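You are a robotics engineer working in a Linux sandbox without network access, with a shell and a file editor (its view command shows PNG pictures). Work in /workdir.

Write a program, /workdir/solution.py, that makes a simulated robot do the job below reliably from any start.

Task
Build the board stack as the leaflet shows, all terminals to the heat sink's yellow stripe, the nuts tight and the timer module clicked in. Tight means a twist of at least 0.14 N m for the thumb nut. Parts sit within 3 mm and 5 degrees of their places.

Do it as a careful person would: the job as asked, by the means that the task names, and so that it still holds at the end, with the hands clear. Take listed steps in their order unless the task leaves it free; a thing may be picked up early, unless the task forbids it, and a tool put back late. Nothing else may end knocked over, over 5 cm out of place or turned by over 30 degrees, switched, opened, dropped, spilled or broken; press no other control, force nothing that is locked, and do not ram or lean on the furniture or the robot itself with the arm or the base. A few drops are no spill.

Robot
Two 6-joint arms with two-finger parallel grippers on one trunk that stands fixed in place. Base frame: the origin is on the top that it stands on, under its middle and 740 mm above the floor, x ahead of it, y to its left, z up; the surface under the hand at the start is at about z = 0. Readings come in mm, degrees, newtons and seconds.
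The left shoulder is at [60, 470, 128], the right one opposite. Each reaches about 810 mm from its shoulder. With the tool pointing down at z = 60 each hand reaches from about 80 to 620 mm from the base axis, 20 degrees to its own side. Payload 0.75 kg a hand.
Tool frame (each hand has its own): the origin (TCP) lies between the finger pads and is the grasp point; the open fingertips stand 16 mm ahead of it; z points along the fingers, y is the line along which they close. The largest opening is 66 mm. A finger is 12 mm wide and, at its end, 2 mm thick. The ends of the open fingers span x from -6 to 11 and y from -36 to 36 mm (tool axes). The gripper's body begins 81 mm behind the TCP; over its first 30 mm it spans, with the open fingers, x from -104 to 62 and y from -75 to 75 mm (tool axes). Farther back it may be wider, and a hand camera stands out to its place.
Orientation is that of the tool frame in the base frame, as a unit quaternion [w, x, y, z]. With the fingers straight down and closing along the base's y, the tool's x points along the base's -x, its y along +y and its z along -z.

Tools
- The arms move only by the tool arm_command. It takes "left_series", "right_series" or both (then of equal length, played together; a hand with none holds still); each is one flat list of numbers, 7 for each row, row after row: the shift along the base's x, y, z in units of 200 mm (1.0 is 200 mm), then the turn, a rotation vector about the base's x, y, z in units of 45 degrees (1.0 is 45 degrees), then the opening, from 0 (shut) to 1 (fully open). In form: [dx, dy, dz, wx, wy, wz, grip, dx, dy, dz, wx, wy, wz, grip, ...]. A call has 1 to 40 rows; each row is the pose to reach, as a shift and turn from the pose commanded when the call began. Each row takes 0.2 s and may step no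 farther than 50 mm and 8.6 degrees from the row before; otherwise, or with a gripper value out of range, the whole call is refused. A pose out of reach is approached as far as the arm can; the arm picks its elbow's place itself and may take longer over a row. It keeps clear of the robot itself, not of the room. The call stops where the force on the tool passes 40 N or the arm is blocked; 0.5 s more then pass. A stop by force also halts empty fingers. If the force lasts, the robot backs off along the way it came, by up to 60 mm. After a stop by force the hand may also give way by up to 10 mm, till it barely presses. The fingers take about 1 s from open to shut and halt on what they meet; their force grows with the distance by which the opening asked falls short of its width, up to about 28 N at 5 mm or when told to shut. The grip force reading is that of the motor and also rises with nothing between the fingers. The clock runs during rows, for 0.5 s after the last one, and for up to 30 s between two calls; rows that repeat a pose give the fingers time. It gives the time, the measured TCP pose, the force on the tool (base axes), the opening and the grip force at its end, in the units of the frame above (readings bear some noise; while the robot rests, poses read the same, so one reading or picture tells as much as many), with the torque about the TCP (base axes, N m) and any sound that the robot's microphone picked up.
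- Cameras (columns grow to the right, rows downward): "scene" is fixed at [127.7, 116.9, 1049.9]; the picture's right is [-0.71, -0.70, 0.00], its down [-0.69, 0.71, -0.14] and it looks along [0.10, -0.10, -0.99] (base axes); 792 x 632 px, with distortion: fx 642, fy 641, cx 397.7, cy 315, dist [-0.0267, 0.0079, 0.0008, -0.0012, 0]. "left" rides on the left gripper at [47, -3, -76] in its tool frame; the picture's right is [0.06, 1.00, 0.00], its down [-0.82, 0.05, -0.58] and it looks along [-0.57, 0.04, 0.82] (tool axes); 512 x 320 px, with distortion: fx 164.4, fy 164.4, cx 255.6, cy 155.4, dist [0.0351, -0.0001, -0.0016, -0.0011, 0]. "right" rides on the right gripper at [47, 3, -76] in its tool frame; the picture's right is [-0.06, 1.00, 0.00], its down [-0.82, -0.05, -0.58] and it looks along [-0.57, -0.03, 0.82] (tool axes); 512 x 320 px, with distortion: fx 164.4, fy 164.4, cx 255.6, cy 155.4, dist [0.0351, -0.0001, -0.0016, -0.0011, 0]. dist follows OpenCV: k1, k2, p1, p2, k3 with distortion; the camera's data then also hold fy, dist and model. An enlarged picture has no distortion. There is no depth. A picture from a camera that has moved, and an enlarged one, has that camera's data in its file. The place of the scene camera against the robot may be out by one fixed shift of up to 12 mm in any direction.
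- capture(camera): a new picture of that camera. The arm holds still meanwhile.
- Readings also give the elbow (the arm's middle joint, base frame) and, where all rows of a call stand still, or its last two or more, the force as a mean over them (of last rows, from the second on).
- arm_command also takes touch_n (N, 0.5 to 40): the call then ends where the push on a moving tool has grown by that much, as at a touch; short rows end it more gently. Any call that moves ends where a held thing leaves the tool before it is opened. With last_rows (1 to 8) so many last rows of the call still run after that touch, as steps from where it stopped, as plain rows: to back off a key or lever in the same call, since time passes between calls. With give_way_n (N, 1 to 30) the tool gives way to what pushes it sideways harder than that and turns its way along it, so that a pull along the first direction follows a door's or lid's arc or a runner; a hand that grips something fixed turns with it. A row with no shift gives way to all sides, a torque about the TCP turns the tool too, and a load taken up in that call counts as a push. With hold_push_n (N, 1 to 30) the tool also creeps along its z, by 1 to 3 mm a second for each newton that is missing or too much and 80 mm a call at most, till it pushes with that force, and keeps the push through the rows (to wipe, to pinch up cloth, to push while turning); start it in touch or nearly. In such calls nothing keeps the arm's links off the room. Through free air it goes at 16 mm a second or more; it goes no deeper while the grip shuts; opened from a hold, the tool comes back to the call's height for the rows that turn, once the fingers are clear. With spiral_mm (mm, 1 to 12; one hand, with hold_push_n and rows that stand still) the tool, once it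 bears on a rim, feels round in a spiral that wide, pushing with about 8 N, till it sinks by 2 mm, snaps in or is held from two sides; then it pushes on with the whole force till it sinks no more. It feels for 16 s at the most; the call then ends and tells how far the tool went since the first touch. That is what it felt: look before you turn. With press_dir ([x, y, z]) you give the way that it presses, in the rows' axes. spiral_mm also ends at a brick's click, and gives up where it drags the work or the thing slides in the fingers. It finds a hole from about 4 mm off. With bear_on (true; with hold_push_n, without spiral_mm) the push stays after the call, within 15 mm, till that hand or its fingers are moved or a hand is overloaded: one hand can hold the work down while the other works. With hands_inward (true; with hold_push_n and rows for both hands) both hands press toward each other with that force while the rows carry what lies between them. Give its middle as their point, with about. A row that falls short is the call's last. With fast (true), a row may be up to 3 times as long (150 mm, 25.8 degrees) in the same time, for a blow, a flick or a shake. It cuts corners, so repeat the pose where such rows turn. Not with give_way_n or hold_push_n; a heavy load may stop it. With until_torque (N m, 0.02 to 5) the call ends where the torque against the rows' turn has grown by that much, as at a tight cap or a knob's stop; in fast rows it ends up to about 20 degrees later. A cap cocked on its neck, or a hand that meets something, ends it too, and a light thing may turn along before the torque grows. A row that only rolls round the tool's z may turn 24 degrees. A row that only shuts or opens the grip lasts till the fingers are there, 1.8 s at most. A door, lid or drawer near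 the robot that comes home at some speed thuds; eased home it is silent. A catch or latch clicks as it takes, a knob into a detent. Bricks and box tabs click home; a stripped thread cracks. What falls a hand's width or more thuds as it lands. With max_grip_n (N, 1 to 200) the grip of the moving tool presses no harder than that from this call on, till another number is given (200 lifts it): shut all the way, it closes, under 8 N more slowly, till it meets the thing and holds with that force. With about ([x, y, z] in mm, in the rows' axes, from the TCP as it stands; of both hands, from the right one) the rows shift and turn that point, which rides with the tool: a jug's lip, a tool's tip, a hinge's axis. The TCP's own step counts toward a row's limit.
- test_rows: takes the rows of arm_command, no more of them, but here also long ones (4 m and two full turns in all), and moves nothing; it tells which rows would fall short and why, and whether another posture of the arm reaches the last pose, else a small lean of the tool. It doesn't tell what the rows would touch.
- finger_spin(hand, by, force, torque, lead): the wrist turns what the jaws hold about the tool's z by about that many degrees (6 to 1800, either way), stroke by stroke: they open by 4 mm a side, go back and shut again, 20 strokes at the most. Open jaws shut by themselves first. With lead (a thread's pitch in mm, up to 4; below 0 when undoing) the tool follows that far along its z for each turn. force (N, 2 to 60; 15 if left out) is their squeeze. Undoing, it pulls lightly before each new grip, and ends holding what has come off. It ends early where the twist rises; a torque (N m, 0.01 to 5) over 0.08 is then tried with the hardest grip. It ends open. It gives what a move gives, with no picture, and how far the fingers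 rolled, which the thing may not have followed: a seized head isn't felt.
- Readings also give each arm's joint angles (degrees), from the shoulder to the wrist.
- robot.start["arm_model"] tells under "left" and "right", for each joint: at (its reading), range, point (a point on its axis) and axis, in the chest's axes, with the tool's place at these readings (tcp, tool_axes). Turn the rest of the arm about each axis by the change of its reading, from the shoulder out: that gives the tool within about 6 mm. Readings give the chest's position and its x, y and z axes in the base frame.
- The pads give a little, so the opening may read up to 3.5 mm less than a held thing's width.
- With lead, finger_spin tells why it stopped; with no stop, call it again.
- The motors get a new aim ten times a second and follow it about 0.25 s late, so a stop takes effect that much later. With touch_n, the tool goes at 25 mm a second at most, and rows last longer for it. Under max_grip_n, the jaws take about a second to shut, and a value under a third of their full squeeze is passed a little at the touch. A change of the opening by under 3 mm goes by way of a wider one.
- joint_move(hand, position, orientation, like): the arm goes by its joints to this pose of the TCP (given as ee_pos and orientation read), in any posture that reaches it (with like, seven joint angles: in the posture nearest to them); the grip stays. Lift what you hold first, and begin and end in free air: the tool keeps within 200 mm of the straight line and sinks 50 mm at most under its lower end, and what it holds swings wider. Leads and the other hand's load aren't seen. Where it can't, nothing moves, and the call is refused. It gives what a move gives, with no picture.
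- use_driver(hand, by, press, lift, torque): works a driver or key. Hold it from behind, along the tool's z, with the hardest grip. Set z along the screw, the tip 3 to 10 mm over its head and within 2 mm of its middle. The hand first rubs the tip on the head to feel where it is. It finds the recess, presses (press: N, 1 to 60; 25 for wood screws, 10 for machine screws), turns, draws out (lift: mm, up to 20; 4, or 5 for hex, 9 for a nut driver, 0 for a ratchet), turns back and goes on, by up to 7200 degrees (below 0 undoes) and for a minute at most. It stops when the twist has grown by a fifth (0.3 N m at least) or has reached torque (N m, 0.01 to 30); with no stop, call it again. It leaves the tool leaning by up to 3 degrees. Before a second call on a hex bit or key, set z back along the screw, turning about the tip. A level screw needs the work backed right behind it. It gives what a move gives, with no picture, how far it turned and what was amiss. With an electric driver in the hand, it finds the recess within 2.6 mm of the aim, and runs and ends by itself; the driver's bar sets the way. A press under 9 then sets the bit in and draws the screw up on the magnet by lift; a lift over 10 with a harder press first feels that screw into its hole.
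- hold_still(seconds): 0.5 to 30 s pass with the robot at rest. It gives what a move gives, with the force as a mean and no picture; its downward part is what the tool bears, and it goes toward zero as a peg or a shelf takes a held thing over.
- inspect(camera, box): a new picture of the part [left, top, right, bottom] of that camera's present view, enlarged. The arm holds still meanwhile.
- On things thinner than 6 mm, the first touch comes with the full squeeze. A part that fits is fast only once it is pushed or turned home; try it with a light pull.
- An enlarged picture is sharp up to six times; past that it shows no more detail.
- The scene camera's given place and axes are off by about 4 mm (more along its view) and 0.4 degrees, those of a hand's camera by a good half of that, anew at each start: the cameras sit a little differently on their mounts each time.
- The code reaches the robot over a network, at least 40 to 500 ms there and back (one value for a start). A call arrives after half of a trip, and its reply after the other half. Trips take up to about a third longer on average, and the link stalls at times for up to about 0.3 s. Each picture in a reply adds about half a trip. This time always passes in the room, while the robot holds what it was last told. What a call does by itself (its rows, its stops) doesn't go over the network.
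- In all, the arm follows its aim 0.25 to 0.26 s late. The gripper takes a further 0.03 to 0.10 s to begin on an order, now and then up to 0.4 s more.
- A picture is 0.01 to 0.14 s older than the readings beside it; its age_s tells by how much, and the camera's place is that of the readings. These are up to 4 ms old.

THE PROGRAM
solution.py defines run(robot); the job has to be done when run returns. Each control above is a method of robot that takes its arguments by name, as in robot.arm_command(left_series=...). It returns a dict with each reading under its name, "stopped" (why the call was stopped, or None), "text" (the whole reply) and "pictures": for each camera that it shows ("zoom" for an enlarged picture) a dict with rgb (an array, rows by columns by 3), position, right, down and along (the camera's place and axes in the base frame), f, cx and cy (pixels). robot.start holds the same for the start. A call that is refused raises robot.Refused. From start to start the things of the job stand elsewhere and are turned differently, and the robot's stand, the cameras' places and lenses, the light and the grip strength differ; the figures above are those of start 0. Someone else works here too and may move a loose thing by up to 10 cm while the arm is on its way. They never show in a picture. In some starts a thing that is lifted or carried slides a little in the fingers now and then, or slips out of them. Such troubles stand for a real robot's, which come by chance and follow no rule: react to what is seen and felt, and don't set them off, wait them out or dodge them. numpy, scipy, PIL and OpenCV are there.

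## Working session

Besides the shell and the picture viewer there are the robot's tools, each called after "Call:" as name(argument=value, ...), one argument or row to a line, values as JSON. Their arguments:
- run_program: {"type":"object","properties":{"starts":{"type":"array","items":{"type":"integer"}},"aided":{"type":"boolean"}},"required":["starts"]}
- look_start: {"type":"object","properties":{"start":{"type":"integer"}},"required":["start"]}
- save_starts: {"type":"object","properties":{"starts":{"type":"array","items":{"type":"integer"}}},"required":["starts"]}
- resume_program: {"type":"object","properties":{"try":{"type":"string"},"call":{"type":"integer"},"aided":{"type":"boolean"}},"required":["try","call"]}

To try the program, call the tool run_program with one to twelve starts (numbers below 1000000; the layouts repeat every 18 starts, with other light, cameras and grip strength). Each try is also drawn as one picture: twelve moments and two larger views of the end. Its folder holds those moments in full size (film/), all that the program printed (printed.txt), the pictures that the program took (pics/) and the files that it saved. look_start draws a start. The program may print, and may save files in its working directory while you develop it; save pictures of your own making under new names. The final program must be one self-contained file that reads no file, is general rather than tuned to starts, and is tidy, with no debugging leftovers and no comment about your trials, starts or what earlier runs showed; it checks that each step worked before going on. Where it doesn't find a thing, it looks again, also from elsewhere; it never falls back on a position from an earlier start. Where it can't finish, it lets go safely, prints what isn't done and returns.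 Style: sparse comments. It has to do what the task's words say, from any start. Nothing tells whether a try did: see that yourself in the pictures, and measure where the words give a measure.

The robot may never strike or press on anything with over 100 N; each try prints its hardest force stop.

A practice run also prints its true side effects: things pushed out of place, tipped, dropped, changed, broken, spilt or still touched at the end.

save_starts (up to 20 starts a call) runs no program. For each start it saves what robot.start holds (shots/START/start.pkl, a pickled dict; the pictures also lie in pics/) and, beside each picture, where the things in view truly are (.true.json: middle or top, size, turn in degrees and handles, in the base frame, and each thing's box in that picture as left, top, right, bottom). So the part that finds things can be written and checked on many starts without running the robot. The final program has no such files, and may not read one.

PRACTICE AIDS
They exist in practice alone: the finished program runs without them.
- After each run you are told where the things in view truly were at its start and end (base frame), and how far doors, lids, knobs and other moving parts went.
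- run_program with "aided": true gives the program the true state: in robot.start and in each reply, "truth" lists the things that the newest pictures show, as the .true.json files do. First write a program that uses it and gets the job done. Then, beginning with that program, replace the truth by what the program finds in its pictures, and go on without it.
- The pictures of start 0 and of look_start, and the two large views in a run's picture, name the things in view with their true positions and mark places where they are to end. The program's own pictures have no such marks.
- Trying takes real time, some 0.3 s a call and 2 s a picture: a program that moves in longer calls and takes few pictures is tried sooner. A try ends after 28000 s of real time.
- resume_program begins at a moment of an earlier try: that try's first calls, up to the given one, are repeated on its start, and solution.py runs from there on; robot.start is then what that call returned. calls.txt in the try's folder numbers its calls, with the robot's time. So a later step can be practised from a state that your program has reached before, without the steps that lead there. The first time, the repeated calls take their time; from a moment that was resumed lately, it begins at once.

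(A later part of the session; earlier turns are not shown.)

```bash
cd /workdir && cat src/25_parts.py src/35_spot.py
```

```text
# The heat sink's frame lies on the table, x along it, the yellow stripe towards -y. A board's
# frame lies in its upper face, the terminals towards -y. Small parts have theirs in the middle.
STUDS = [(-63, 22), (-63, -22), (63, 22), (63, -22)]
SINK_TOP, STANDOFF_TOP, STUD_TOP = 23.5, 32.0, 94.0
PCB, SPACER_LENGTH, PITCH, TIGHT = 2.2, 24.0, 1.0, 0.14
FITTINGS_X, SOCKET_Y, SOCKET_TOP = (-32, 0, 32), 12.0, 7.0
FINGERTIP, FULL_OPENING = np.array([3.5, 0.0, 16.0]), 66.0
TIMER_SEAT = pose((0, SOCKET_Y, SOCKET_TOP + 8))
LEAFLET_LEAN = 31.5
BENCH_HALF = (600, 385)


def sink_shape():
    s = Shape()
    s.box(0, 0, 0, 3, 200, 110)
    s.rect(0, 0, 0.3, 200, 110, 24, 14, -1)
    s.rect(0, 0, 3, 200, 110, 24, 14, -1, far_only=True)
    s.box(0, 0, 3, SINK_TOP, 155.7, 73.5)
    s.rect(0, 0, SINK_TOP, 155.7, 73.5, 24, 12, 1)
    s.rect(0, -33.3, SINK_TOP, 99.7, 6.5, 16, 3)
    for x, y in STUDS:
        s.box(np.sign(x) * 74, np.sign(y) * 33, 3, 12, 28, 28)
        s.cylinder(x, y, SINK_TOP, STANDOFF_TOP, 5.5)
        s.cylinder(x, y, STANDOFF_TOP, STUD_TOP - 1, 2.8, 20)
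    return s


def board_shape(fittings):
    s = Shape()
    s.box(0, 0, -PCB, 0, 140, 58)
    s.rect(0, 0, 0, 140, 58, 22, 10, far_only=True)
    s.rect(0, 0, -PCB, 140, 58, 22, 10)
    s.rect(-21, -8.5, 0, 50.3, 5.7, 10, 2, 1)
    s.rect(25, -7.7, 1, 22, 7.5, 5, 2, -1)
    for x, y in STUDS:
        s.ring(x, y, 0, 6.05, 14, 1)
        s.ring(x, y, 0, 3.45, 10)
    for x in (-23.5, 23.5):
        s.box(x, -20.3, 0, 11.7, 41.2, 12.6)
        s.rect(x, -20.3, 11.7, 41.2, 12.6, 8, 3)
    for x, fitting in zip(FITTINGS_X, fittings):
        if fitting == "coil":
            s.cylinder(x, 12, 0, 15, 13)
        elif fitting == "relay":
            s.box(x, 12, 0, 15.7, 21.9, 21.9)
            s.rect(x, 12, 15.7, 21.9, 21.9, 5, 5, 1)
        else:
            s.box(x, SOCKET_Y, 0, SOCKET_TOP, 25, 19)
            s.rect(x, SOCKET_Y, SOCKET_TOP, 25, 19, 6, 5)
            s.rect(x, 4, SOCKET_TOP, 10.2, 2.9, 5, 2, 1)
    return s


def spacer_shape():
    s = Shape()
    s.cylinder(0, 0, -12, 12, 6.17, 12)
    for end in (-1, 1):
        s.ring(0, 0, 12 * end, 6.18, 28)
        s.ring(0, 0, 11.3 * end, 3.48, 14, facing=end * EZ)
    return s


def nut_shape():
    s = Shape(slack=0.9)
    s.cylinder(0, 0, -1.7, 7, 9.65, 6)
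    s.cylinder(0, 0, -7, -1.7, 6, 3)
    for z, r, n, tone in ((7, 9.65, 47, 0), (-1.7, 9.65, 47, 0), (-7, 6, 28, 0), (7, 3.3, 22, 0), (-7, 3.3, 22, 0)):
        s.ring(0, 0, z, r, n, tone)
    return s


def timer_shape():
    s = Shape(slack=0.7)
    s.box(0, 0, -7.7, 13.7, 25.8, 20.8, 7)
    s.rect(0, 0, 13.7, 25.8, 20.8, 12, 10)
    s.rect(0, 0, -7.7, 25.8, 20.8, 12, 10)
    s.rect(0, -8.95, 14.2, 10.2, 3.7, 8, 4)
    for x in (-5.1, 5.1):
        s.line((x, -10.8, -4), (x, -10.8, 14), (x, 0, 0), 6)
    s.box(0, 0, -14, -8, 17, 10)
    return s


def stud_tip_shape():
    s = Shape()
    s.cylinder(0, 0, -6.5, -1, 2.95, 8)
    s.ring(0, 0, -1, 2.95, 12)
    s.ring(0, 0, 0, 2.05, 30)
    return s


def pad_shape():
    """The top board's pad round a stud, in the frame of the stud's tip."""
    s = Shape(slack=0.45)
    s.ring(0, 0, STANDOFF_TOP + 3 * PCB + 2 * SPACER_LENGTH - STUD_TOP, 5.95, 48, 1)
    return s


def fingertips_shape(gap):
    s = Shape()
    for side in (-1, 1):
        tip = FINGERTIP + side * (gap / 2 - 0.13) * EY
        near, far, inward = tip + 4.86 * EX, tip - 4.86 * EX, -side * EY
        s.line(far, near, inward, 12, -1)
        s.line(near + side * 2.23 * EY, near + (3.9, side * 11.26, -20), EZ, 14, -1)
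        s.line(far, far + (-7.16, side * 1.98, -20), inward, 14, -1)
    return s


def finger_section(back):
    """A finger's middle and half width in x, and its inner and outer face, so far back from its tip."""
    return FINGERTIP[0] - 0.08 * back, min(4.9 + 0.28 * back, 24), 0.1 * back, min(2.1 + 0.45 * back, 27)


def fingers_shape(gap):
    s = Shape()
    sections = [(16 - back, *finger_section(back)) for back in (0, 55, 80)]
    for side in (-1, 1):
        corners = [(x + dx, side * (gap / 2 + y), z)
                   for z, x, half, *faces in sections for dx in (-half, half) for y in faces]
        s.wedges.append(np.unique(ConvexHull(corners).equations.round(4), axis=0))
    s.box(0, 0, -110, -70, 60, 150)
    return s


@functools.cache
def gripper_balls(gap):
    """Rows of x, y, z and radius that cover the gripper; the first two are its camera."""
    balls = [(53, 0, -79, 15), (35, 0, -84, 9), (-50, 0, -135, 16)]
    for back in (1.2, 3.5, 6.5, 10, 15, 21, 28, 36, 45, 55, 66):
        x, half, inner, outer = finger_section(back)
        r = (outer - inner) / 2
        for side, across in itertools.product((-1, 1), (-1, 0, 1)):
            balls.append((x + across * (half - 0.7 * r), side * (gap / 2 + inner + r), 16 - back, r))
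    balls += [(x, y, -97, 18) for x in (-10, 12) for y in range(-63, 64, 18)]
    balls += [(x, y, z, 21) for x, z in ((-80, -135), (-97, -124)) for y in (-10, 10)]
    balls += [(0, 0, z, 38) for z in (-135, -170, -205)]
    return np.array(balls, float)


def leaflet_shape():
    """The sheet, in a frame at the middle of its foot with z up the page."""
    s = Shape()
    s.box(5, 0, 0, 300, 10, 424)
    return s


def stands_shape(shoulders):
    """The trunk, which leans back, and the arms' stands."""
    s = Shape()
    s.cylinder(0, 0, 0, 56, 54)
    s.cylinder(0, 0, 56, 100, 39)
    for z in range(100, 500, 40):
        s.cylinder(20 - 0.35 * z, 0, z, z + 40, 25 + z / 40)
    for x, y, _ in shoulders:
        s.cylinder(x, y, 0, 22, 100)
        s.cylinder(x, y, 22, 200, 66)
        s.box(x - 140, y, 0, 70, 130, 130)
    return s


def wall_shape():
    """The wall behind the bench, to whose middle the heat sink's nest is screwed."""
    s = Shape()
    s.box(0, BENCH_HALF[1] + 200, 0, 1000, 2000, 400)
    return s


class Kind:
    """A sort of part: its box from low to high, the point where the pads take it, its widths
    along x and y at that point, and the room that the open fingers leave round it."""

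    def __init__(self, name, shape, low, high, grip, widths, room, fittings=()):
        self.name, self.shape, self.widths, self.room, self.fittings = name, shape, widths, room, fittings
        self.grip, self.foot, self.top = np.array(grip, float), -low[2], high[2]
        self.is_board, self.is_round = bool(fittings), widths[0] == widths[1]
        self.spins = range(0, 360, 15 if self.is_round else 180 if self.is_board else 90)
        grid = np.array(list(itertools.product(*(np.linspace(a, b, 2 + int((b - a) / 12))
                                                 for a, b in zip(low, high)))))
        if self.is_round:
            grid = np.array([turn(EZ, a) @ (high[0], 0, z) for a in range(0, 360, 30) for z in (low[2], high[2])])
        self.hull, self.radius = grid, norm(grid, axis=1).max()

    def width(self, direction):
        return self.widths[int(abs(direction[1]) > abs(direction[0]))]


def board_kind(name, fittings, far_face, height):
    return Kind(name, board_shape(fittings), (-70, -29, -PCB), (70, 29, 16),
                (0, (far_face - 26.6) / 2, height), (140, far_face + 26.6), 18, fittings)


SINK, STUD_TIP, PAD, LEAFLET, WALL = sink_shape(), stud_tip_shape(), pad_shape(), leaflet_shape(), wall_shape()
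TAN = board_kind("tan board", ("coil", "coil", "coil"), 25, 9.0)
GREEN = board_kind("green board", ("coil", "relay", "coil"), 23, 9.0)
BLUE = board_kind("blue board", ("relay", "socket", "relay"), 21.5, 7.0)
SPACER = Kind("spacer", spacer_shape(), (-6, -6, -12), (6, 6, 12), (0, 0, 4), (12, 12), 16)
NUT = Kind("thumb nut", nut_shape(), (-10, -10, -7), (10, 10, 7), (0, 0, 4), (20, 20), 14)
TIMER = Kind("timer module", timer_shape(), (-13, -10.5, -14), (13, 10.5, 14), (0, 0, 5), (26, 21), 20)


class Part:
    def __init__(self, kind, T):
        self.kind, self.T, self.home = kind, T, T
        self.fitted, self.tries, self.bad_holds = False, 0, []

    @property
    def p(self):
        return self.T[:3, 3]

    def covers(self, other):
        """Whether the other part would lie inside this one."""
        return self.kind.shape.depth(apply(inv(self.T), [other.p]))[0] < 5

    def hides(self, p, view):
        """Whether the part is on the view's line of sight through p."""
        eye, beyond = apply(inv(self.T), [view.T[:3, 3], view.at_height(view.project(p), -5)])
        return self.kind.shape.hides(beyond[None], eye, 3)[0]


# ---------------------------------------------------------------- finding things

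def straightened(picture):
    K = np.array([[picture["f"], 0, picture["cx"]], [0, picture["f"], picture["cy"]], [0, 0, 1]])
    lens = K.copy()
    lens[1, 1] = picture.get("fy", picture["f"])
    dist = np.array(picture.get("dist", np.zeros(5)), float)
    return {**picture, "rgb": cv2.undistort(np.asarray(picture["rgb"]), lens, dist, None, K)}


def grid_points(xs, ys, z=0.0):
    return np.stack(np.meshgrid(xs, ys, [z]), -1).reshape(-1, 3).astype(float)


CELL, PATCH = 4, 170
TABLE = grid_points(np.arange(-140, 660, CELL), np.arange(-600, 600, CELL))


@functools.cache
def board_patches(kind, step):
    """Points on a board's bare ends, terminals and fittings by the name of their colour, and points round it."""
    def span(middle, half):
        return np.linspace(middle - half, middle + half, int(2 * half / step) + 1)

    def points(z, *patches):
        return np.vstack([grid_points(span(x, w), span(y, h), z) for x, y, w, h in patches])

    patches = {kind: points(0, (-59, 0, 9, 24), (59, 0, 9, 24)), "terminals": points(11, (0, -20, 42, 5))}
    for name in {"coil", "relay"} & set(kind.fittings):
        patches[name] = points(15, *[(x, 12, 9, 9) for x, f in zip(FITTINGS_X, kind.fittings) if f == name])
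    return patches, points(0, (-82, 0, 6, 25), (82, 0, 6, 25), (0, 42, 60, 4), (0, -44, 60, 4))


@functools.cache
def board_pattern(kind, yaw):
    """Kernels that weigh a plan view for each of the board's colours."""
    def kernel(X):
        x, y, _ = turn(EZ, yaw) @ X.T
        return (np.histogram2d(y, x, [np.arange(-25.5, 26) * CELL] * 2)[0] / len(X)).astype(np.float32)

    patches, rim = board_patches(kind, 1)
    return [(name, kernel(X) - kernel(rim)) for name, X in patches.items()]


def table_colour(views):
    """The commonest light, greyish colour where the views meet the table."""
    X = grid_points(np.arange(40, 420, 6), np.arange(-420, 420, 6))
    rgb = np.vstack([v.rgb[tuple(v.project(X[v.shows(X)]).astype(int).T[::-1])] for v in views]) + 1.0
    hue = np.log(rgb[:, ::2] / rgb[:, 1:2])
    keep = (rgb[:, 1] > 0.6 * np.percentile(rgb[:, 1], 90)) & (np.abs(hue) < 0.35).all(1)
    rgb, hue = rgb[keep], hue[keep]
    centre = np.median(hue[hue[:, 0] <= np.percentile(hue[:, 0], 60)], 0)
    for _ in range(4):
        near = norm(hue - centre, axis=1) < 0.05
        centre = hue[near].mean(0)
    return np.median(rgb[near], 0)


class Blob:
    """A patch of a mask: its middle at a given height, and its size (mm) across the view."""

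    def __init__(self, view, pixels, z):
        self.pixels = pixels
        self.p = view.at_height(pixels.mean(0), z)
        ray = self.p - view.T[:3, 3]
        flat = (view.rays(pixels) * norm(ray) @ swing(EZ, unit(ray) + 1e-6))[:, :2]
        self.area = len(pixels) / view.scale(self.p) ** 2 * (unit(ray) @ view.T[:3, 2])
        self.width, self.length = np.sort(cv2.minAreaRect(flat.astype(np.float32))[1]) + 1 / view.scale(self.p)
        centre, (u, v), yaw = cv2.minAreaRect(view.at_height(pixels, z)[:, :2].astype(np.float32))
        self.footprint = pose([*centre, z], turn(EZ, yaw + 90 * (u < v)))
        self.span = max(u, v), min(u, v)
        self.whole = (pixels.min(0) > 0).all() and (pixels.max(0) < view.size - 1).all()


class Colours:
    """A view's colours against the table's: red and blue as log ratios to green, and lightness."""

    def __init__(self, view, table):
        self.view = view
        level = np.log((cv2.GaussianBlur(view.rgb.astype(np.float32), (0, 0), 0.6) / table + 0.04) / 1.04)
        level = level.astype(np.float32)
        self.red, self.blue = level[..., 0] - level[..., 1], level[..., 2] - level[..., 1]
        self.light = level.max(2)
        self.grain = float(np.clip(view.scale(view.at_height(view.size / 2, 0)), 0.4, 12))
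        red, blue, light = self.red, self.blue, self.light
        self.bare = (np.abs(red) < 0.05) & (np.abs(blue) < 0.1) & (light > -0.5)
        self.dark = (light < -0.55) & (np.hypot(red, blue) < 0.22)
        self.yellow = (blue < -0.55) & (red > 0.05) & (red < 0.42) & (light > -0.25)
        self.gleam = light - self.background(light)
        warm = red - self.background(red) > 0.035
        self.pale = warm & (red < 0.17) & (np.abs(blue + 0.04) < 0.12) & (self.gleam > -0.15)
        green = (red < -0.12) & (blue < -0.12) & (light > -1.2)
        self.masks = {TAN: (red > 0.11) & (red < 0.36) & (blue < -0.1) & (blue > -0.55) & (light > -0.6),
                      GREEN: green,
                      BLUE: (blue > 0.2) & (red < 0) & (light > -0.5),
                      "terminals": green,
                      "coil": (red > 0.16) & (light < -0.1),
                      "relay": (red > 0.03) & (red < 0.2) & (blue < -0.05) & (light > -0.3),
                      SPACER: self.pale,
                      NUT: (blue < -0.36) & (red > 0.1) & (red < 0.45) & (light > -0.95),
                      TIMER: (red > 0.47) & (light > -0.45)}

    def matches(self, kind, T):
        """Whether the top of a part at T shows in its own colour."""
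        X = board_patches(kind, 7)[0][kind] if kind.is_board else kind.hull * (0.75, 0.75, 0) + kind.top * EZ
        seen = self.share(self.masks[kind], apply(T, X))
        return np.nansum(seen) > 0.2 * np.isfinite(seen).sum()

    def bare_under(self, part):
        """Whether bare table shows where most of the part should be."""
        X = apply(part.T, part.kind.hull * (0.8, 0.6, 0))
        return np.nansum(self.share(self.bare, X)) > 0.5 * len(X)

    def background(self, channel):
        size = (int(70 * self.grain) | 1,) * 2
        weight = self.bare.astype(np.float32)
        return cv2.blur(channel * weight, size) / (cv2.blur(weight, size) + 0.01)

    def share(self, mask, X):
        """Which of the points show the mask; nan where they are out of sight."""
        seen = self.view.shows(X)
        out = np.full(len(X), np.nan)
        out[seen] = mask[tuple(np.round(self.view.project(X[seen])).astype(int).T[::-1])]
        return out

    def blobs(self, mask, z, close=0.0, least=20):
        mask = mask.astype(np.uint8)
        for operation, mm in ((cv2.MORPH_OPEN, 0.8), (cv2.MORPH_CLOSE, close)):
            k = int(mm * self.grain) | 1
            mask = cv2.morphologyEx(mask, operation, cv2.getStructuringElement(cv2.MORPH_ELLIPSE, (k, k)))
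        count, labels, stats, _ = cv2.connectedComponentsWithStats(mask)
        return [Blob(self.view, np.argwhere(labels == i)[:, ::-1], z) for i in range(1, count)
                if stats[i, cv2.CC_STAT_AREA] > max(6, 0.3 * least * self.grain ** 2)]

    def on_colour(self, blob):
        """Whether the blob is ringed by strong colour, as print on a thing is."""
        ways = np.array([turn(EZ, a)[:2, 0] for a in range(0, 360, 15)])
        ring = blob.pixels[(blob.pixels @ ways.T).argmax(0)] + ways * (1 + self.view.scale(blob.p))
        return (pick_pixels(np.hypot(self.red, self.blue), ring[None]) > 0.2).mean() > 0.5

    def stripes(self):
        yellowish = self.yellow | (self.blue < -0.3) & (self.red > 0.05) & (self.light > -0.1)
        return [b.footprint for b in self.blobs(yellowish, SINK_TOP, 7) if 60 < b.span[0] < 125 and b.span[1] < 20]

    def boards(self, kinds, possible):
        """Where each board's pattern of colours fits best, with how well it does."""
        seen = TABLE[self.view.shows(TABLE + 10 * EZ)]
        if not len(seen):
            return []
        xs, ys = (np.arange(a - 20, b + 21, CELL) for a, b in zip(seen.min(0)[:2], seen.max(0)[:2]))
        X = grid_points(xs, ys)
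        layers = {name: np.nan_to_num(self.share(self.masks[name], X + z * EZ)).reshape(len(ys), -1).astype(np.float32)
                  for name, z in ((TAN, 8), (GREEN, 8), (BLUE, 10), ("terminals", 16), ("coil", 19), ("relay", 21))}
        allowed, found = possible(X + 10 * EZ), []
        for kind in kinds:
            if min(layers[kind].sum(), layers["terminals"].sum()) < 12:
                continue
            scores = []
            for yaw in range(0, 360, 10):
                ends, terminals, *fittings = (np.maximum(cv2.filter2D(layers[name], -1, kernel, borderType=0), 0)
                                              for name, kernel in board_pattern(kind, yaw))
                scores.append(((ends + 0.02) * terminals * np.mean(fittings, 0)).ravel() ** (1 / 3) * allowed)
            yaw, at = np.unravel_index(np.argmax(scores), np.shape(scores))
            found.append((scores[yaw][at], Part(kind, pose(X[at] + 9 * EZ, turn(EZ, 10 * yaw)))))
        return sorted(found, key=lambda f: -f[0])

    def board_poses(self, kind, guess):
        """Poses near the guess, however turned, that best match the board's colours, by a random search."""
        patches, rim = board_patches(kind, 7)
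        blur = 2 * self.view.scale(guess)
        layers = {name: cv2.GaussianBlur(self.masks[name].astype(np.float32), (0, 0), blur) for name in patches}
        spread, chance = np.r_[15, 15, 25, np.radians([30, 30, 30])], np.random.default_rng(0)
        for yaw in range(0, 360, 60):
            best = np.zeros((1, 6))
            for scale in 0.68 ** np.arange(8):
                x = best[chance.integers(len(best), size=700)] + scale * spread * chance.normal(size=(700, 6))
                p = guess + x[:, :3] @ self.view.T[:3, :3].T
                R = Rotation.from_rotvec(x[:, 3:]).as_matrix() @ turn(EZ, yaw)
                outside, *inside = (self.view.project(X @ R.transpose(0, 2, 1) + p[:, None])
                                    for X in (rim, *patches.values()))
                score = sum(pick_pixels(layer, uv).mean(1) - pick_pixels(layer, outside).mean(1) / 2
                            for layer, uv in zip(layers.values(), inside))
                best = x[np.argsort(-score)[:20]]
            yield score.max(), [pose(p[i], R[i]) for i in np.argsort(-score)[:8]]

    def newcomers(self, before, kind):
        """Where something that may be of this kind has turned up since the view before."""
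        change = norm([self.red - before.red, self.blue - before.blue, self.light - before.light], axis=0)
        mask = (change > 0.1) & (~(self.bare | self.dark) if kind.is_board else self.masks[kind])
        blobs = self.blobs(cv2.medianBlur(mask.astype(np.uint8), 3), 0, kind.radius / 4)
        return [b.p for b in blobs if 0.15 < b.area / kind.radius ** 2 < 4 and b.length < 3 * kind.radius]

    def parts(self, boards, possible):
        """Rough guesses at the small parts and these boards, at places that possible(points) allows."""
        found, covered = [], np.zeros(self.red.shape, np.uint8)
        for score, part in self.boards(boards, possible):
            if score > 0.3 and all(norm(part.p - other.p) > 55 for other in found):
                found.append(part)
                hull = self.view.project(apply(part.T, part.kind.hull * (1.05, 1.1, 1)))
                cv2.fillConvexPoly(covered, cv2.convexHull(hull.astype(np.int32)), 1)
        sizes = (TIMER, (260, 1150), 48, 15), (NUT, (130, 520), 31, 11), (SPACER, (45, 430), 36, 7)
        for kind, area, length, width in sizes:
            for b in self.blobs(self.masks[kind], kind.foot + 2, 5 if kind is SPACER else 1.5, area[0]):
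                u, v = b.pixels.T
                if not (area[0] < b.area < area[1] and b.length < length and b.width > width and b.whole):
                    continue
                if covered[v, u].mean() > 0.6 or not possible(b.p[None])[0]:
                    continue
                if kind is SPACER and (np.percentile(self.gleam[v, u], 90) < 0.1 or self.on_colour(b)):
                    continue
                found.append(Part(kind, pose(b.p)))
                cv2.fillConvexPoly(covered, cv2.convexHull(b.pixels.astype(np.int32)), 1)
        return found


def fit_sink(view, guess, doubt):
    """The best fit of the heat sink within about doubt mm of the guess."""
    spread, fits = np.repeat((doubt, doubt / 6), 3), []
    for up, x, y, z in sorted(itertools.product((0, -1, 1), repeat=4), key=norm)[:int(1.6 * doubt)]:
        start = nudged(guess, np.array([0, 0, up / 4, x / 700, y / 700, z / 600]) * doubt)
        fit = Fit([view], SINK, guess, spread, 1 + doubt / 10, view.slide(SINK, start, 1.3 * doubt))
        fits.append(Fit([view], SINK, guess, 5 * spread, 1 + doubt / 30, fit.T))
        if fits[-1].share > 0.8:
            break
    return max(fits, key=lambda f: f.share)


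def find_sink(colours):
    """The heat sink's pose, by the best fit to a yellow stripe in view, or None."""
    guesses = [stripe @ pose(R=turn(EZ, flip)) @ pose((0, 33.3, -SINK_TOP))
               for stripe in colours.stripes() for flip in (0, 180)]
    fit = max((fit_sink(colours.view, guess, 15) for guess in guesses), key=lambda f: f.count, default=None)
    if fit and fit.share > 0.55:
        return pose(colours.view.at_height(colours.view.project(fit.T[:3, 3]), 0), turn(EZ, heading(fit.T[:3, 0])))
    return None


def find_leaflet(all_colours, sink):
    """The pose of the leaflet: where a sheet's outline best parts pale from not pale."""
    lean = turn(EY, LEAFLET_LEAN)
    along, up = np.linspace(-200, 200, 21), np.linspace(10, 110, 6)
    inside = np.array([(0, y, 9) for y in along] + [(0, s * 202, z) for z in up for s in (-1, 1)]) @ lean.T
    outside = inside + np.array([(-14, 0, -8)] * len(along) + [(0, s * 20, 0) for _ in up for s in (-1, 1)])
    sheets = [c.pale & (c.light > 0.05) for c in all_colours]

    def best(middle, reach, step, yaws):
        feet = middle + grid_points(*[np.arange(-reach, reach + 1, step)] * 2)
        scores = np.zeros((len(yaws), len(feet)))
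        for (i, yaw), (c, sheet) in itertools.product(enumerate(yaws), zip(all_colours, sheets)):
            a, b = (c.share(sheet, (feet[:, None] + X @ turn(EZ, yaw).T).reshape(-1, 3)) for X in (inside, outside))
            scores[i] += np.nan_to_num(a - b).reshape(len(feet), -1).sum(1)
        i, k = np.nonzero(scores >= scores.max() - 1)
        return feet[k].mean(0), yaws[i].mean()

    foot, yaw = best(sink[:3, 3] + 200 * EX, 130, 13, np.arange(-15, 16, 5))
    foot, yaw = best(foot, 12, 4, yaw + np.arange(-4, 5, 2))
    return pose(foot, turn(EZ, yaw) @ lean)


def resting_poses(colours, kind, guess):
    """Groups of ways that a part may lie at a rough guess, the likely ones first."""
    def turned(R, z, yaws):
        return [pose(colours.view.at_height(pixel, floor + z), turn(EZ, yaw) @ R) for yaw in yaws]

    pixel, floor = colours.view.project(guess[:3, 3]), guess[2, 3] - kind.foot - 2
    floor *= floor > 12 + 12 * kind.is_board
    if kind.is_board:
        tilts = [(EZ, 0, 2), (EZ, 0, 16)] + [(a, s * d, 11) for a, d in ((EX, 17), (EY, 8), (EX + EY, 8), (EX - EY, 8))
                                             for s in (-1, 1)]
        for yaw in heading(guess[:3, 0]) + np.array([0, 7, -7]):
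            yield [T for axis, tilt, z in tilts for T in turned(turn(axis, tilt), z, [yaw])]
        for _, poses in sorted(colours.board_poses(kind, guess[:3, 3]), key=lambda found: -found[0]):
            yield poses
    elif kind is SPACER:
        yield turned(np.eye(3), 12, [0]) + turned(np.eye(3), 18, [0])
        yield [T for z in (6, 12) for T in turned(turn(EY, 90), z, range(0, 180, 12))]
        yield [T for tilt in (30, 60) for T in turned(turn(EY, tilt), 13, range(0, 360, 24))]
    elif kind is NUT:
        yield turned(np.eye(3), 9, [0]) + turned(turn(EY, 180), 9, [0])
        for tilts in ((50, 90), (25, 120, 150)):
            yield [T for tilt in tilts for T in turned(turn(EY, tilt), 10, range(0, 360, 24))]
    else:
        sides = ((EX, 90, 10.5), (EX, -90, 10.5), (EY, 90, 13), (EY, -90, 13), (EX, 180, 14))
        yield turned(np.eye(3), 14, range(0, 360, 20))
        yield [T for axis, tilt, z in sides for T in turned(turn(axis, tilt), z, range(0, 360, 30))]
        for tilt in (25, 55, 120):
            yield [T for axis in (EX, -EX, EY, -EY) for T in turned(turn(axis, tilt), 17, range(0, 360, 30))]


def mark_shows(colours, T):
    """Whether the timer's yellow mark is where this pose puts it."""
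    X = np.array([(x, -9, 14.2) for x in (-3, 0, 3)] + [(x, -11, z) for x in (-2, 2) for z in (-2, 4, 10)])
    eye = apply(inv(T), colours.view.T[:3, 3])
    X = X[(unit(eye - X) * ([EZ] * 3 + [-EY] * 6)).sum(1) > 0.25]
    seen = colours.share((colours.blue < -0.5) & (colours.red < 0.45), apply(T, X)) if len(X) else np.zeros(0)
    if np.isfinite(seen).any():
        return np.nanmean(seen) > 0.6
    return np.nansum(colours.share(colours.yellow, apply(T, TIMER.hull * 0.8))) < 2


def plausible(colours, kind, fit):
    lowest = apply(fit.T, kind.hull)[:, 2].min()
    if fit.count < (80 if kind.is_board else 26) or lowest < (-3 if kind is SPACER else -9):
        return False
    if kind.is_board:
        return fit.T[2, 2] > 0.25
    return kind is not TIMER or mark_shows(colours, fit.T)


def fit_part(colours, kind, guess):
    """The best fit of a resting part near a rough guess, or None."""
    view, best = colours.view, None
    spread, reaches = ((15, 15, 10, 12, 12, 10), [5]) if kind.is_board else ((8, 8, 4, 1, 1, 20), [2, 0.6])
    for poses in resting_poses(colours, kind, guess):
        for T in poses:
            start = view.slide(kind.shape, T, 9)
            for reach in reaches:
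                fit = Fit([view], kind.shape, T, spread, reach, start)
                if fit.share > 0.4:
                    fit = Fit([view], kind.shape, T, spread, reach / 2, fit.T)
                if (not best or fit.score > best.score) and plausible(colours, kind, fit):
                    best = fit
        if best and best.share > 0.75:
            break
    return best if best and best.share > 0.55 else None


def centred(view, shape, p, reach):
    """The point p, moved by up to reach mm onto an upright shape if that shows."""
    fit = Fit([view], shape, pose(p), (reach, reach, 0.1, 0.1, 0.1, 0.1), 0.5, view.slide(shape, pose(p), reach))
    return fit.T[:3, 3] if fit.share > 0.68 and fit.count > 30 or fit.share > 0.8 and fit.count > 16 else p


def refit(view, kind, T, doubt, tilt=2.0):
    """The fit of a part that should be at T, within doubt mm and tilt degrees."""
    fits = [Fit([view], kind.shape, T, [doubt] * 3 + [tilt, tilt, 4], reach, start)
            for start in (T, view.slide(kind.shape, T, 1.5 * doubt)) for reach in (0.7, 2)]
    return max(fits, key=lambda f: f.share)
```

```bash
cd /workdir && cat src/50_world.py; cat dev/tools.py | head -80
```

```text
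# ---------------------------------------------------------------- the workplace

class World:
    """What is known of the table: the fixed things, the stack so far and the loose parts."""

    def __init__(self, sink, shoulders):
        self.sink, self.stack, self.leaflet = sink, Shape(), None
        self.stands, self.base = stands_shape(shoulders), pose()
        self.parts, self.mistakes, self.loose_boards = [], [], [TAN, GREEN, BLUE]
        self.bare = np.zeros(len(TABLE), bool)

    def fixed(self):
        """Shapes with their poses and the distance to keep from them."""
        return [(SINK, self.sink, 2), (self.stack, self.sink, 2), (LEAFLET, self.leaflet, 14),
                (self.stands, self.base, 12), (WALL, self.sink, 25)]

    def add_to_stack(self, kind, at):
        self.stack.include(kind.shape, at)
        if kind.is_board:
            self.loose_boards.remove(kind)
            self.parts = [p for p in self.parts if p.kind is not kind]

    def possible(self, view, X):
        """Whether something seen at these points can be a loose part."""
        hidden = [shape.hides(apply(inv(T), X), apply(inv(T), view.T[:3, 3]), 0) for shape, T, _ in self.fixed()]
        return self.open_table(X) & ~np.any(hidden, 0)

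    def on_bench(self, X):
        return (np.abs(apply(inv(self.sink), X)[..., :2]) + 25 < BENCH_HALF).all(-1)

    def open_table(self, X):
        back, aside, _ = apply(inv(self.leaflet), X).T
        return self.on_bench(X) & ((back < -12) | (np.abs(aside) > 212 + back / 5))

    def take_in(self, colours):
        """Brings the loose parts up to date with a view; gives those that it shows."""
        view, shown = colours.view, []
        bare = colours.share(colours.bare, TABLE)
        self.bare = np.where(np.isnan(bare), self.bare, bare == 1)
        self.parts = [p for p in self.parts if p.fitted or not (p.kind.is_board and colours.bare_under(p))]
        for new in colours.parts(self.loose_boards, lambda X: self.possible(view, X)):
            same = [p for p in self.parts if p.kind is new.kind and p not in shown]
            apart = [norm(view.at_height(view.project(new.p), p.p[2]) - p.p) for p in same]
            if same and min(apart) < (45 if new.kind.is_board else 18):
                old = same[np.argmin(apart)]
                if not old.fitted or min(apart) > (16 if new.kind.is_board else 6):
                    old.T, old.fitted = new.T, False
                new = old
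            elif not any(p.kind.radius > new.kind.radius and p.hides(new.p, view) for p in self.parts):
                self.parts.append(new)
            else:
                continue
            shown.append(new)
        self.parts = [p for p in self.parts if p.fitted or p in shown or not any(other.covers(p) for other in shown)]
        return shown

    def forget_boards(self, view, shown):
        """Drops the boards guessed at that the view would show whole, but does not."""
        self.parts = [p for p in self.parts if p.fitted or p in shown
                      or not (p.kind.is_board and view.shows(apply(p.T, p.kind.hull)).all())]

    def mounted(self, T):
        """Whether a part at T is one of the stack, or sits on a stud."""
        p = apply(inv(self.sink), T[:3, 3])
        return self.stack.depth(p[None])[0] < 2 or norm(STUDS - p[:2], axis=1).min() < 5

    def landing(self, view, p):
        """Where the view's line of sight to the table at p first comes down on something."""
        X = np.array([view.at_height(view.project(p), z) for z in range(120, 0, -3)])
        things = [(SINK, self.sink), (self.stack, self.sink)]
        things += [(part.kind.shape, part.T) for part in self.parts if part.kind.is_board]
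        touches = np.any([shape.depth(apply(inv(T), X)) < 1.5 for shape, T in things], 0)
        return X[touches.argmax()] if touches.any() else p

    def doubt(self, part):
        wrong = sum(kind is part.kind and norm((p - part.p)[:2]) < 15 for kind, p in self.mistakes)
        return 6 * part.tries + (0 if part.fitted else 1 + 20 * wrong)

    def gaps(self, tool, balls, but=None):
        """How far the tool's balls are from each thing nearby, with the distance wanted."""
        balls = np.c_[apply(tool, balls[:, :3]), balls[:, 3]]
        near = [p for p in self.parts if p is not but
                and (norm(balls[:, :3] - p.p, axis=1) - balls[:, 3]).min() < p.kind.radius + 20]
        things = self.fixed() + [(p.kind.shape, p.T, 5) for p in near]
        gaps = [((shape.depth(apply(inv(T), balls[:, :3])) - balls[:, 3]).min(), wanted) for shape, T, wanted in things]
        bulky = balls[:, 3] > 12
        return np.array(gaps + [((balls[bulky, 2] - balls[bulky, 3]).min(), 22)])

    def crowding(self, T, gap, but=None):
        """A cost for the gripper being near other things."""
        have, wanted = self.gaps(T, gripper_balls(round(gap)), but).T
        return (6 * np.clip(1 - have / wanted, 0, 1) ** 2 + 6 * np.maximum(-have, 0)).sum()

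    def overhang(self, T):
        """A cost for the gripper's body being low over a place that is not known to be bare."""
        balls = gripper_balls(FULL_OPENING)
        X = apply(T, balls[:, :3])
        low = X[(balls[:, 3] > 12) & (X[:, 2] - balls[:, 3] < 34)]
        if not len(low):
            return 0
        return min((~self.bare[norm((TABLE - low.mean(0))[:, :2], axis=1) < 40]).sum() / 4, 7)

    def headroom(self, X):
        """How far these points must rise to clear the studs, if they are over the heat sink."""
        over = SINK.depth(apply(inv(self.sink), X * (1, 1, 0))) < 5
        return STUD_TOP + 20 - X[:, 2].min() if over.any() else 0

    def hover(self, arm, T):
        """The nearest pose at or over T that is in reach and has room for the open fingers."""
        def room(over):
            return min(self.gaps(over, gripper_balls(FULL_OPENING))[:, 0].min(), 12)

        best = max((arm.within_reach(shifted(T, rise * EZ)) for rise in range(0, 120, 10)), key=room)
        if room(best) < -4:
            raise Trouble("there is no room for the hand")
        return best

    def route(self, arm, goal):
        """Joint angles along an arc to goal that keeps clear of everything known, and the room at each."""
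        balls = gripper_balls(round(arm.gap))
        if arm.held:
            balls = np.vstack([balls, np.c_[apply(arm.held.T, arm.held.kind.hull), np.zeros(len(arm.held.kind.hull))]])

        def room(T):
            X = apply(T, balls[:, :3])
            to_stand = min(arm.zone_room(T), arm.zone_gap(X[2:]).min())
            return np.array([self.gaps(T, balls)[:, 0].min(), X[:, 2].min(), to_stand])

        start, q = arm.T, arm.model.angles(goal)
        distance = norm(goal[:3, 3] - start[:3, 3])
        length = max(distance, 230 * np.abs(q - arm.q).max())
        s = np.linspace(0, 1, int(length / 22) + 4)
        swung = np.array([arm.model.tool(arm.q + k * (q - arm.q)) for k in s])
        growth = distance * np.array([0.3, 1.0, 0.3])
        needed = np.minimum(room(start) + np.outer(s, growth), room(goal) + np.outer(1 - s, growth))
        needed = np.minimum(needed - 2, (22, 64, 30))
        line = start[:3, 3] + np.outer(s, goal[:3, 3] - start[:3, 3])
        inward = unit((arm.chain.shoulder - line) * (1, 1, 0))
        best = -np.inf, None, None
        least_rise = min(norm((goal - start)[:2, 3]) / 4, 35) * (line[:, 2].min() < 180)
        bulges = itertools.product(least_rise + np.array([0, 30, 70, 120]), (0, 40, 100, 180, -30, -70), (0, 50, 110))
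        for rise, pull, ahead in sorted(bulges, key=norm):
            X, pull = (line, pull) if pull >= 0 else (swung[:, :3, 3], pull + 30)
            X = X + (rise * EZ + pull * inward + ahead * EX) * np.sqrt(4 * s * (1 - s))[:, None]
            path = [pose(p, T[:3, :3]) for p, T in zip(X, swung)]
            qs = np.array([arm.model.angles(T) for T in path])
            if np.abs(np.diff(qs, axis=0)).max() > 0.8 or qs[1:, 2].min() < 0.3:
                continue
            if min(map(arm.chain.room, qs)) < min(3, arm.chain.room(arm.q), arm.chain.room(q)) - 0.5:
                continue
            rooms = np.array([room(T) for T in path])
            spare = (rooms - needed).min()
            if spare > best[0]:
                best = spare, qs, rooms[:, 0]
            if spare >= 0:
                break
        if best[0] < -14:
            raise Trouble("there is no free way for the arm")
        return best[1:]

    def free_spots(self, reach):
        """Places on the table with nothing within reach mm."""
        columns = len(np.unique(TABLE[:, 0]))
        bare = cv2.medianBlur(self.bare.reshape(-1, columns).astype(np.uint8), 3)
        clear = cv2.distanceTransform(np.pad(bare, 1), cv2.DIST_L2, 3)[1:-1, 1:-1] * CELL > reach
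        X = TABLE.reshape(-1, columns, 3)[::4, ::4][clear[::4, ::4]]
        for shape, T in [f[:2] for f in self.fixed()] + [(p.kind.shape, p.T) for p in self.parts]:
            X = X[shape.depth(apply(inv(T), X)) > reach]
        return X[X[:, 0] > 20]


def grasp(kind, T, spin, lean):
    """The tool's pose on a part at T: spun about the part's axis, leaning about the line of closing."""
    R = T[:3, :3] @ turn(EZ, spin) @ turn(EY, lean) @ DOWN
    pads = FINGERTIP - (0.8, 0, 5)
    point = kind.grip * (1, 1, np.cos(np.radians(lean))) if kind is SPACER else kind.grip
    point = point + kind.is_board * 0.06 * abs(lean) * EZ
    tool = pose(apply(T, point) - R @ pads, R)
    floor = apply(T, kind.hull)[:, 2].min() + 2
    return shifted(tool, EZ * max(floor - apply(tool, around(FINGERTIP, (5, 0, 0)))[:, 2].min(), 0))


def at_rest(kind, T):
    """The pose nearest to T in which a part rests on the table."""
    R = T[:3, :3]
    if kind.is_round and abs(R[2, 2]) < 0.7:
        R = swing(R[:, 2], unit(R[:, 2] * (1, 1, 0))) @ R
    else:
        up = R[:, 2 if kind.is_board else np.abs(R[2]).argmax()]
        R = swing(up * np.sign(up[2]), EZ) @ R
    return pose((*T[:2, 3], -(kind.hull @ R[2]).min()), R)


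def equivalent_poses(kind, T):
    """The poses that a part at T cannot be told from; a round part lying down gets a level y axis."""
    if kind.is_round and abs(T[2, 2]) < 0.8:
        y = unit(np.cross(EZ, T[:3, 2]))
        T = pose(T[:3, 3], np.c_[np.cross(y, T[:3, 2]), y, T[:3, 2]])
    return [T, T @ pose(R=turn(EY, 180))] if kind is SPACER else [T]


class Move:
    """A way to carry a part: the arm and its tool's pose at either end."""

    def __init__(self, cost=np.inf, arm=None, pick=None, put=None, width=0, stopover=False):
        self.cost, self.arm, self.pick, self.put, self.width, self.stopover = cost, arm, pick, put, width, stopover

    def __lt__(self, other):
        return self.cost < other.cost


class Planner:
    def __init__(self, world, arms):
        self.world, self.arms = world, arms

    def awkwardness(self, arm, tool, rise, gap, but=None):
        """A cost for working with the tool at this pose, and so far above it."""
        high = shifted(tool, rise * EZ)
        cost = max(arm.strain(tool), arm.strain(high))
        if cost < np.inf:
            cost += self.world.crowding(tool, gap, but) + self.world.crowding(high, gap, but) / 2
        return cost

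    def holds(self, arm, part, T, lean, rise):
        """For each spin with which the arm can hold the part at T and lift it by rise: cost, spin, tool pose."""
        kind, found = part.kind, []
        gap = min(kind.widths[1] + kind.room, FULL_OPENING)
        for spin in kind.spins:
            tool = grasp(kind, T, spin, lean)
            if tool[2, 2] < -0.4 and abs(tool[2, 1]) < (0.2 if kind.is_round else 0.5):
                found.append((self.awkwardness(arm, tool, rise, gap, part), spin, tool))
        return [hold for hold in found if hold[0] < np.inf]

    def direct(self, part, T, goal, clutter=lambda tool, gap: 0):
        """The best way to bring the part from T to goal in one grasp."""
        kind, best = part.kind, Move()
        on_stack = goal[2, 3] > SINK_TOP
        rise = max(STUD_TOP + kind.foot - goal[2, 3], 6) + 8 if on_stack else 20
        tilts = [angle(P[:3, 2], EZ) for P in (T, goal)]
        middle = 45 * round(sum(min(t, 180 - t) if kind is SPACER else t for t in tilts) / 90)
        leans = [middle + d for d in ((0, 10, -10, 20, -20) if middle else (0, 10, 20, 30))]
        screwed = kind is NUT and on_stack
        if screwed:
            leans = [0]
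        for lean, sign, arm in itertools.product(leans, (1, -1), self.arms):
            base = ((lean - middle) / 16) ** 2
            if kind is SPACER:  # seen end on, its tilt in the fingers cannot be measured
                base += (max(22 - angle(turn(EY, sign * lean) @ DOWN @ (arm.mount[:3, 3] - FINGERTIP), EZ), 0) / 6) ** 2
            if base + 1 >= best.cost or (lean, sign) == (0, -1):
                continue
            picks = [hold for P in equivalent_poses(kind, T) for hold in self.holds(arm, part, P, sign * lean, 30)]
            puts = self.holds(arm, part, goal, sign * lean, rise) if picks else []
            rolls = [arm.chain.limits[5, 0] if screwed else arm.model.angles(tool)[5] for _, _, tool in puts]
            for first, spin, pick in picks:
                width, roll = kind.width(turn(EZ, spin)[:, 1]), arm.model.angles(pick)[5]
                first += base + clutter(pick, width + kind.room) + 0.4 * abs(roll - arm.q[5])
                for (second, end_spin, put), end_roll in zip(puts, rolls):
                    cost = first + second + 0.3 * abs(end_roll - roll)
                    if cost < best.cost and (kind.is_round or spin == end_spin):
                        best = Move(cost, arm, pick, put, width)
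        return best

    def handy_spots(self, kind, giver, taker):
        """A few free spots where one arm can lay a part down and the other, or the same, can take it."""
        spots = self.world.free_spots(kind.radius + 24)
        there, back = (norm((spots - arm.chain.shoulder)[:, :2], axis=1) for arm in (giver, taker))
        cost = (np.maximum(there - 480, 0) / 70) ** 2 + (np.maximum(np.abs(back - 410) - 50, 0) / 40) ** 2
        cost += (norm(spots - self.world.sink[:3, 3], axis=1) / 450) ** 6
        for shape, T, _ in self.world.fixed():
            cost += (np.maximum(110 - shape.depth(apply(inv(T), spots + 20 * EZ)), 0) / 50) ** 2
        for _ in range(3):
            if np.isfinite(cost).any():
                spot = spots[cost.argmin()]
                cost[norm(spots - spot, axis=1) < 70] = np.inf
                yield spot

    def stopovers(self, part, goal):
        """Poses on the table that bring the part nearer to its goal, or more upright."""
        kind = part.kind
        if part.T[2, 2] < -0.7 and kind is not SPACER:
            R, yaws = turn(EY, 90), range(0, 360, 30)
        else:
            R, yaws = np.eye(3), [0] if kind.is_round else range(0, 360, 45)
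        giver, taker = (min(self.arms, key=lambda arm: norm(arm.chain.shoulder - p)) for p in (part.p, goal[:3, 3]))
        return [at_rest(kind, pose(spot, turn(EZ, yaw) @ R))
                for spot in self.handy_spots(kind, giver, taker) for yaw in yaws]

    def by_the_ends(self, part, clutter):
        """The best way to take a part that has rolled against something by its ends, and lay it in the open."""
        kind, best = part.kind, Move()
        across, width = pose(part.p - 3 * EZ, turn(EZ, heading(part.T[:3, 2]) + 90)), kind.foot + kind.top
        for arm in self.arms:
            spots = list(self.handy_spots(kind, arm, arm))
            for spin, lean in itertools.product((0, 180), range(-30, 31, 10)):
                pick, gap = grasp(kind, across, spin, lean), width + kind.room
                cost = 25 + (lean / 16) ** 2 + self.awkwardness(arm, pick, 30, gap, part) + clutter(pick, gap)
                for spot, yaw in itertools.product(spots, range(0, 360, 60)) if cost < best.cost else ():
                    put = pose(spot, turn(EZ, yaw)) @ shifted(pick, -part.p * (1, 1, 0))
                    best = min(best, Move(cost + self.awkwardness(arm, put, 20, gap), arm, pick, put, width, True))
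        return best

    def refuge(self, arm):
        """The handiest pose in which to lay the held part down again."""
        part = arm.held
        rests = [at_rest(part.kind, pose(spot, turn(EZ, yaw) @ (arm.T @ part.T)[:3, :3]))
                 for spot in self.handy_spots(part.kind, arm, arm) for yaw in range(0, 360, 30)]
        return min([part.home, *rests], key=lambda T: self.awkwardness(arm, T @ inv(part.T), 30, arm.gap + 14)
                   + 0.4 * arm.roll_to(T @ inv(part.T)) + 3 * (T is part.home))

    def best(self, part, goal, clutter):
        best = self.direct(part, part.T, goal, clutter)
        for stop in self.stopovers(part, goal) if best.cost > 16 else ():
            move = self.direct(part, part.T, stop, clutter)
            if move.cost + 10 < best.cost:
                onward = goal if stop[2, 2] > 0.7 else pose((*stop[:2, 3], part.kind.foot))
                move.cost += 10 + self.direct(part, stop, onward).cost
                move.stopover = True
                best = min(best, move)
        if best.cost > 25 and part.kind.is_round and abs(part.T[2, 2]) < 0.3:
            best = min(best, self.by_the_ends(part, clutter))
        return best


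import sys,glob,pickle,os
sys.path[:0]=['/workdir','/workdir/dev']
for _f in sorted(glob.glob('/workdir/src/[0-8]*.py')): exec(compile(open(_f).read(),_f,'exec'))
from mont import mont
from plot import panel,grid
np.set_printoptions(precision=2,suppress=True,linewidth=200)
def draw(view,items,up=1,text=''):
    im=cv2.resize(view.rgb,None,fx=up,fy=up,interpolation=cv2.INTER_CUBIC)
    for shape,T in items:
        _,X,uv,n,t=view.outline(shape,T)
        if not len(X): continue
        m,s=view.find_edges(uv,n,t,2.5)
        for p,mm,ss in zip(uv,m,s):
            cv2.circle(im,tuple(int(v) for v in np.round(((p+.5)*up-.5)*16)),16,(0,255,0) if ss>0.035 and abs(mm)<1 else (255,0,0),-1,cv2.LINE_AA,4)
    cv2.putText(im,text,(3,16),0,0.55,(255,255,0),1,cv2.LINE_AA)
    return im
def bundle(views,Ts,build,par,free,iters=5,reach=(6,4,3,2.5,2.5)):
    """fit shape dims and one pose per view (or per group of views)"""
    par=dict(par);Ts=list(Ts)
    for it in range(iters):
        sh=build(par); shd=[build({**par,k:par[k]+0.01}) for k in free]
        n=len(free); A=np.eye(n)*0.01;b=np.zeros(n);back=[];res=[]
        for v,T in zip(views,Ts):
            idx,X,uv,nr,t=v.outline(sh,T); w0=reach[min(it,len(reach)-1)]
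            m,s=v.find_edges(uv,nr,t,w0); P=apply(inv(v.T),X)
            g=np.c_[nr,-(nr*P[:,:2]).sum(1)/P[:,2]]*v.f/P[:,2:]@v.T[:3,:3].T
            J=np.c_[g,np.cross(X-T[:3,3],g)]; eye=apply(inv(T),v.T[:3,3])
            D=np.array([((apply(T,d.samples(eye)[idx,:3])-X)*g).sum(1)/0.01 for d in shd]).T
            w=s/(s+.08)/(1+(m/(0.45*w0))**2)**2
            H=np.linalg.inv(J.T@(w[:,None]*J)+1e-3*np.eye(6)); C=J.T@(w[:,None]*D); e=J.T@(w*m)
            A+=D.T@(w[:,None]*D)-C.T@H@C; b+=D.T@(w*m)-C.T@H@e; back.append((H,C,e)); res.append(m[s>0.035])
        d=np.linalg.solve(A,b)
        for k,x in zip(free,d): par[k]+=x
        Ts=[nudged(T,H@(e-C@d)) for T,(H,C,e) in zip(Ts,back)]
    sd=np.sqrt(np.diag(np.linalg.inv(A)))
    print('median px',round(np.median(np.abs(np.concatenate(res))),3),', '.join(f'{k}={par[k]:.2f}({s:.2f})' for k,s in zip(free,sd)))
    return par,Ts
def load(d):
    LOG,VIEWS,state=pickle.load(open(f'/workdir/runs/{d}/log.pkl','rb'))
    V={}
    for m in VIEWS:
        v=View(LOG[m['call']][2]['pictures']['zoom'],m['T']);v.m=m;V[m['call']]=v
        v.blockers=[(fingers_shape(m['gap']),m['tool'],0.3)]
    return LOG,V,state
def bundlez(views,Ts,zs,build,par,free,iters=6,reach=(4,3,2.5,2.5,2.5),zsd=0.5):
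    par=dict(par);Ts=[pose(v.at_height(v.project(T[:3,3]),z),T[:3,:3]) for v,T,z in zip(views,Ts,zs)]
    for it in range(iters):
        sh=build(par); shd=[build({**par,k:par[k]+0.01}) for k in free]
        n=len(free); A=np.eye(n)*0.01;b=np.zeros(n);back=[];res=[]
        for v,T,z in zip(views,Ts,zs):
            idx,X,uv,nr,t=v.outline(sh,T); w0=reach[min(it,len(reach)-1)]
            m,s=v.find_edges(uv,nr,t,w0); P=apply(inv(v.T),X)
            g=np.c_[nr,-(nr*P[:,:2]).sum(1)/P[:,2]]*v.f/P[:,2:]@v.T[:3,:3].T
            J=np.c_[g,np.cross(X-T[:3,3],g)]; eye=apply(inv(T),v.T[:3,3])
            D=np.array([((apply(T,d.samples(eye)[idx,:3])-X)*g).sum(1)/0.01 for d in shd]).T
            w=s/(s+.08)/(1+(m/(0.45*w0))**2)**2
            pr=np.diag([1e-3,1e-3,1/zsd**2,1/.005**2,1/.005**2,1e-1]);pull=np.r_[0,0,z-T[2,3],rotvec(swing(T[:3,2],EZ))]
            H=np.linalg.inv(J.T@(w[:,None]*J)+pr); C=J.T@(w[:,None]*D); e=J.T@(w*m)+pr@pull
            A+=D.T@(w[:,None]*D)-C.T@H@C; b+=D.T@(w*m)-C.T@H@e; back.append((H,C,e)); res.append(m[s>0.035])
        d=np.linalg.solve(A,b)
        for k,x in zip(free,d): par[k]+=x
        Ts=[nudged(T,H@(e-C@d)) for T,(H,C,e) in zip(Ts,back)]
    sd=np.sqrt(np.diag(np.linalg.inv(A)))
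    print(len(views),'median px',round(np.median(np.abs(np.concatenate(res))),3),', '.join(f'{k}={par[k]:.2f}({s:.2f})' for k,s in zip(free,sd)))
    return par,Ts
KINDS = {k.name: k for k in (TAN, GREEN, BLUE, SPACER, NUT, TIMER)}
def cases(what,name='',pattern='*'):
    for f in sorted(glob.glob(f'/workdir/tmp/sets/{pattern}.pkl')):
        for c in pickle.load(open(f,'rb')):
            if c['what']==what and name in c['name']:
                m=c['m'];c['view']=View({**c['pic'],'rgb':cv2.imdecode(c['pic']['rgb'],1)},m['T'],[(fingers_shape(m['gap']),m['tool'],0.3),(SINK,c['sink'],.5)])
                yield c
```

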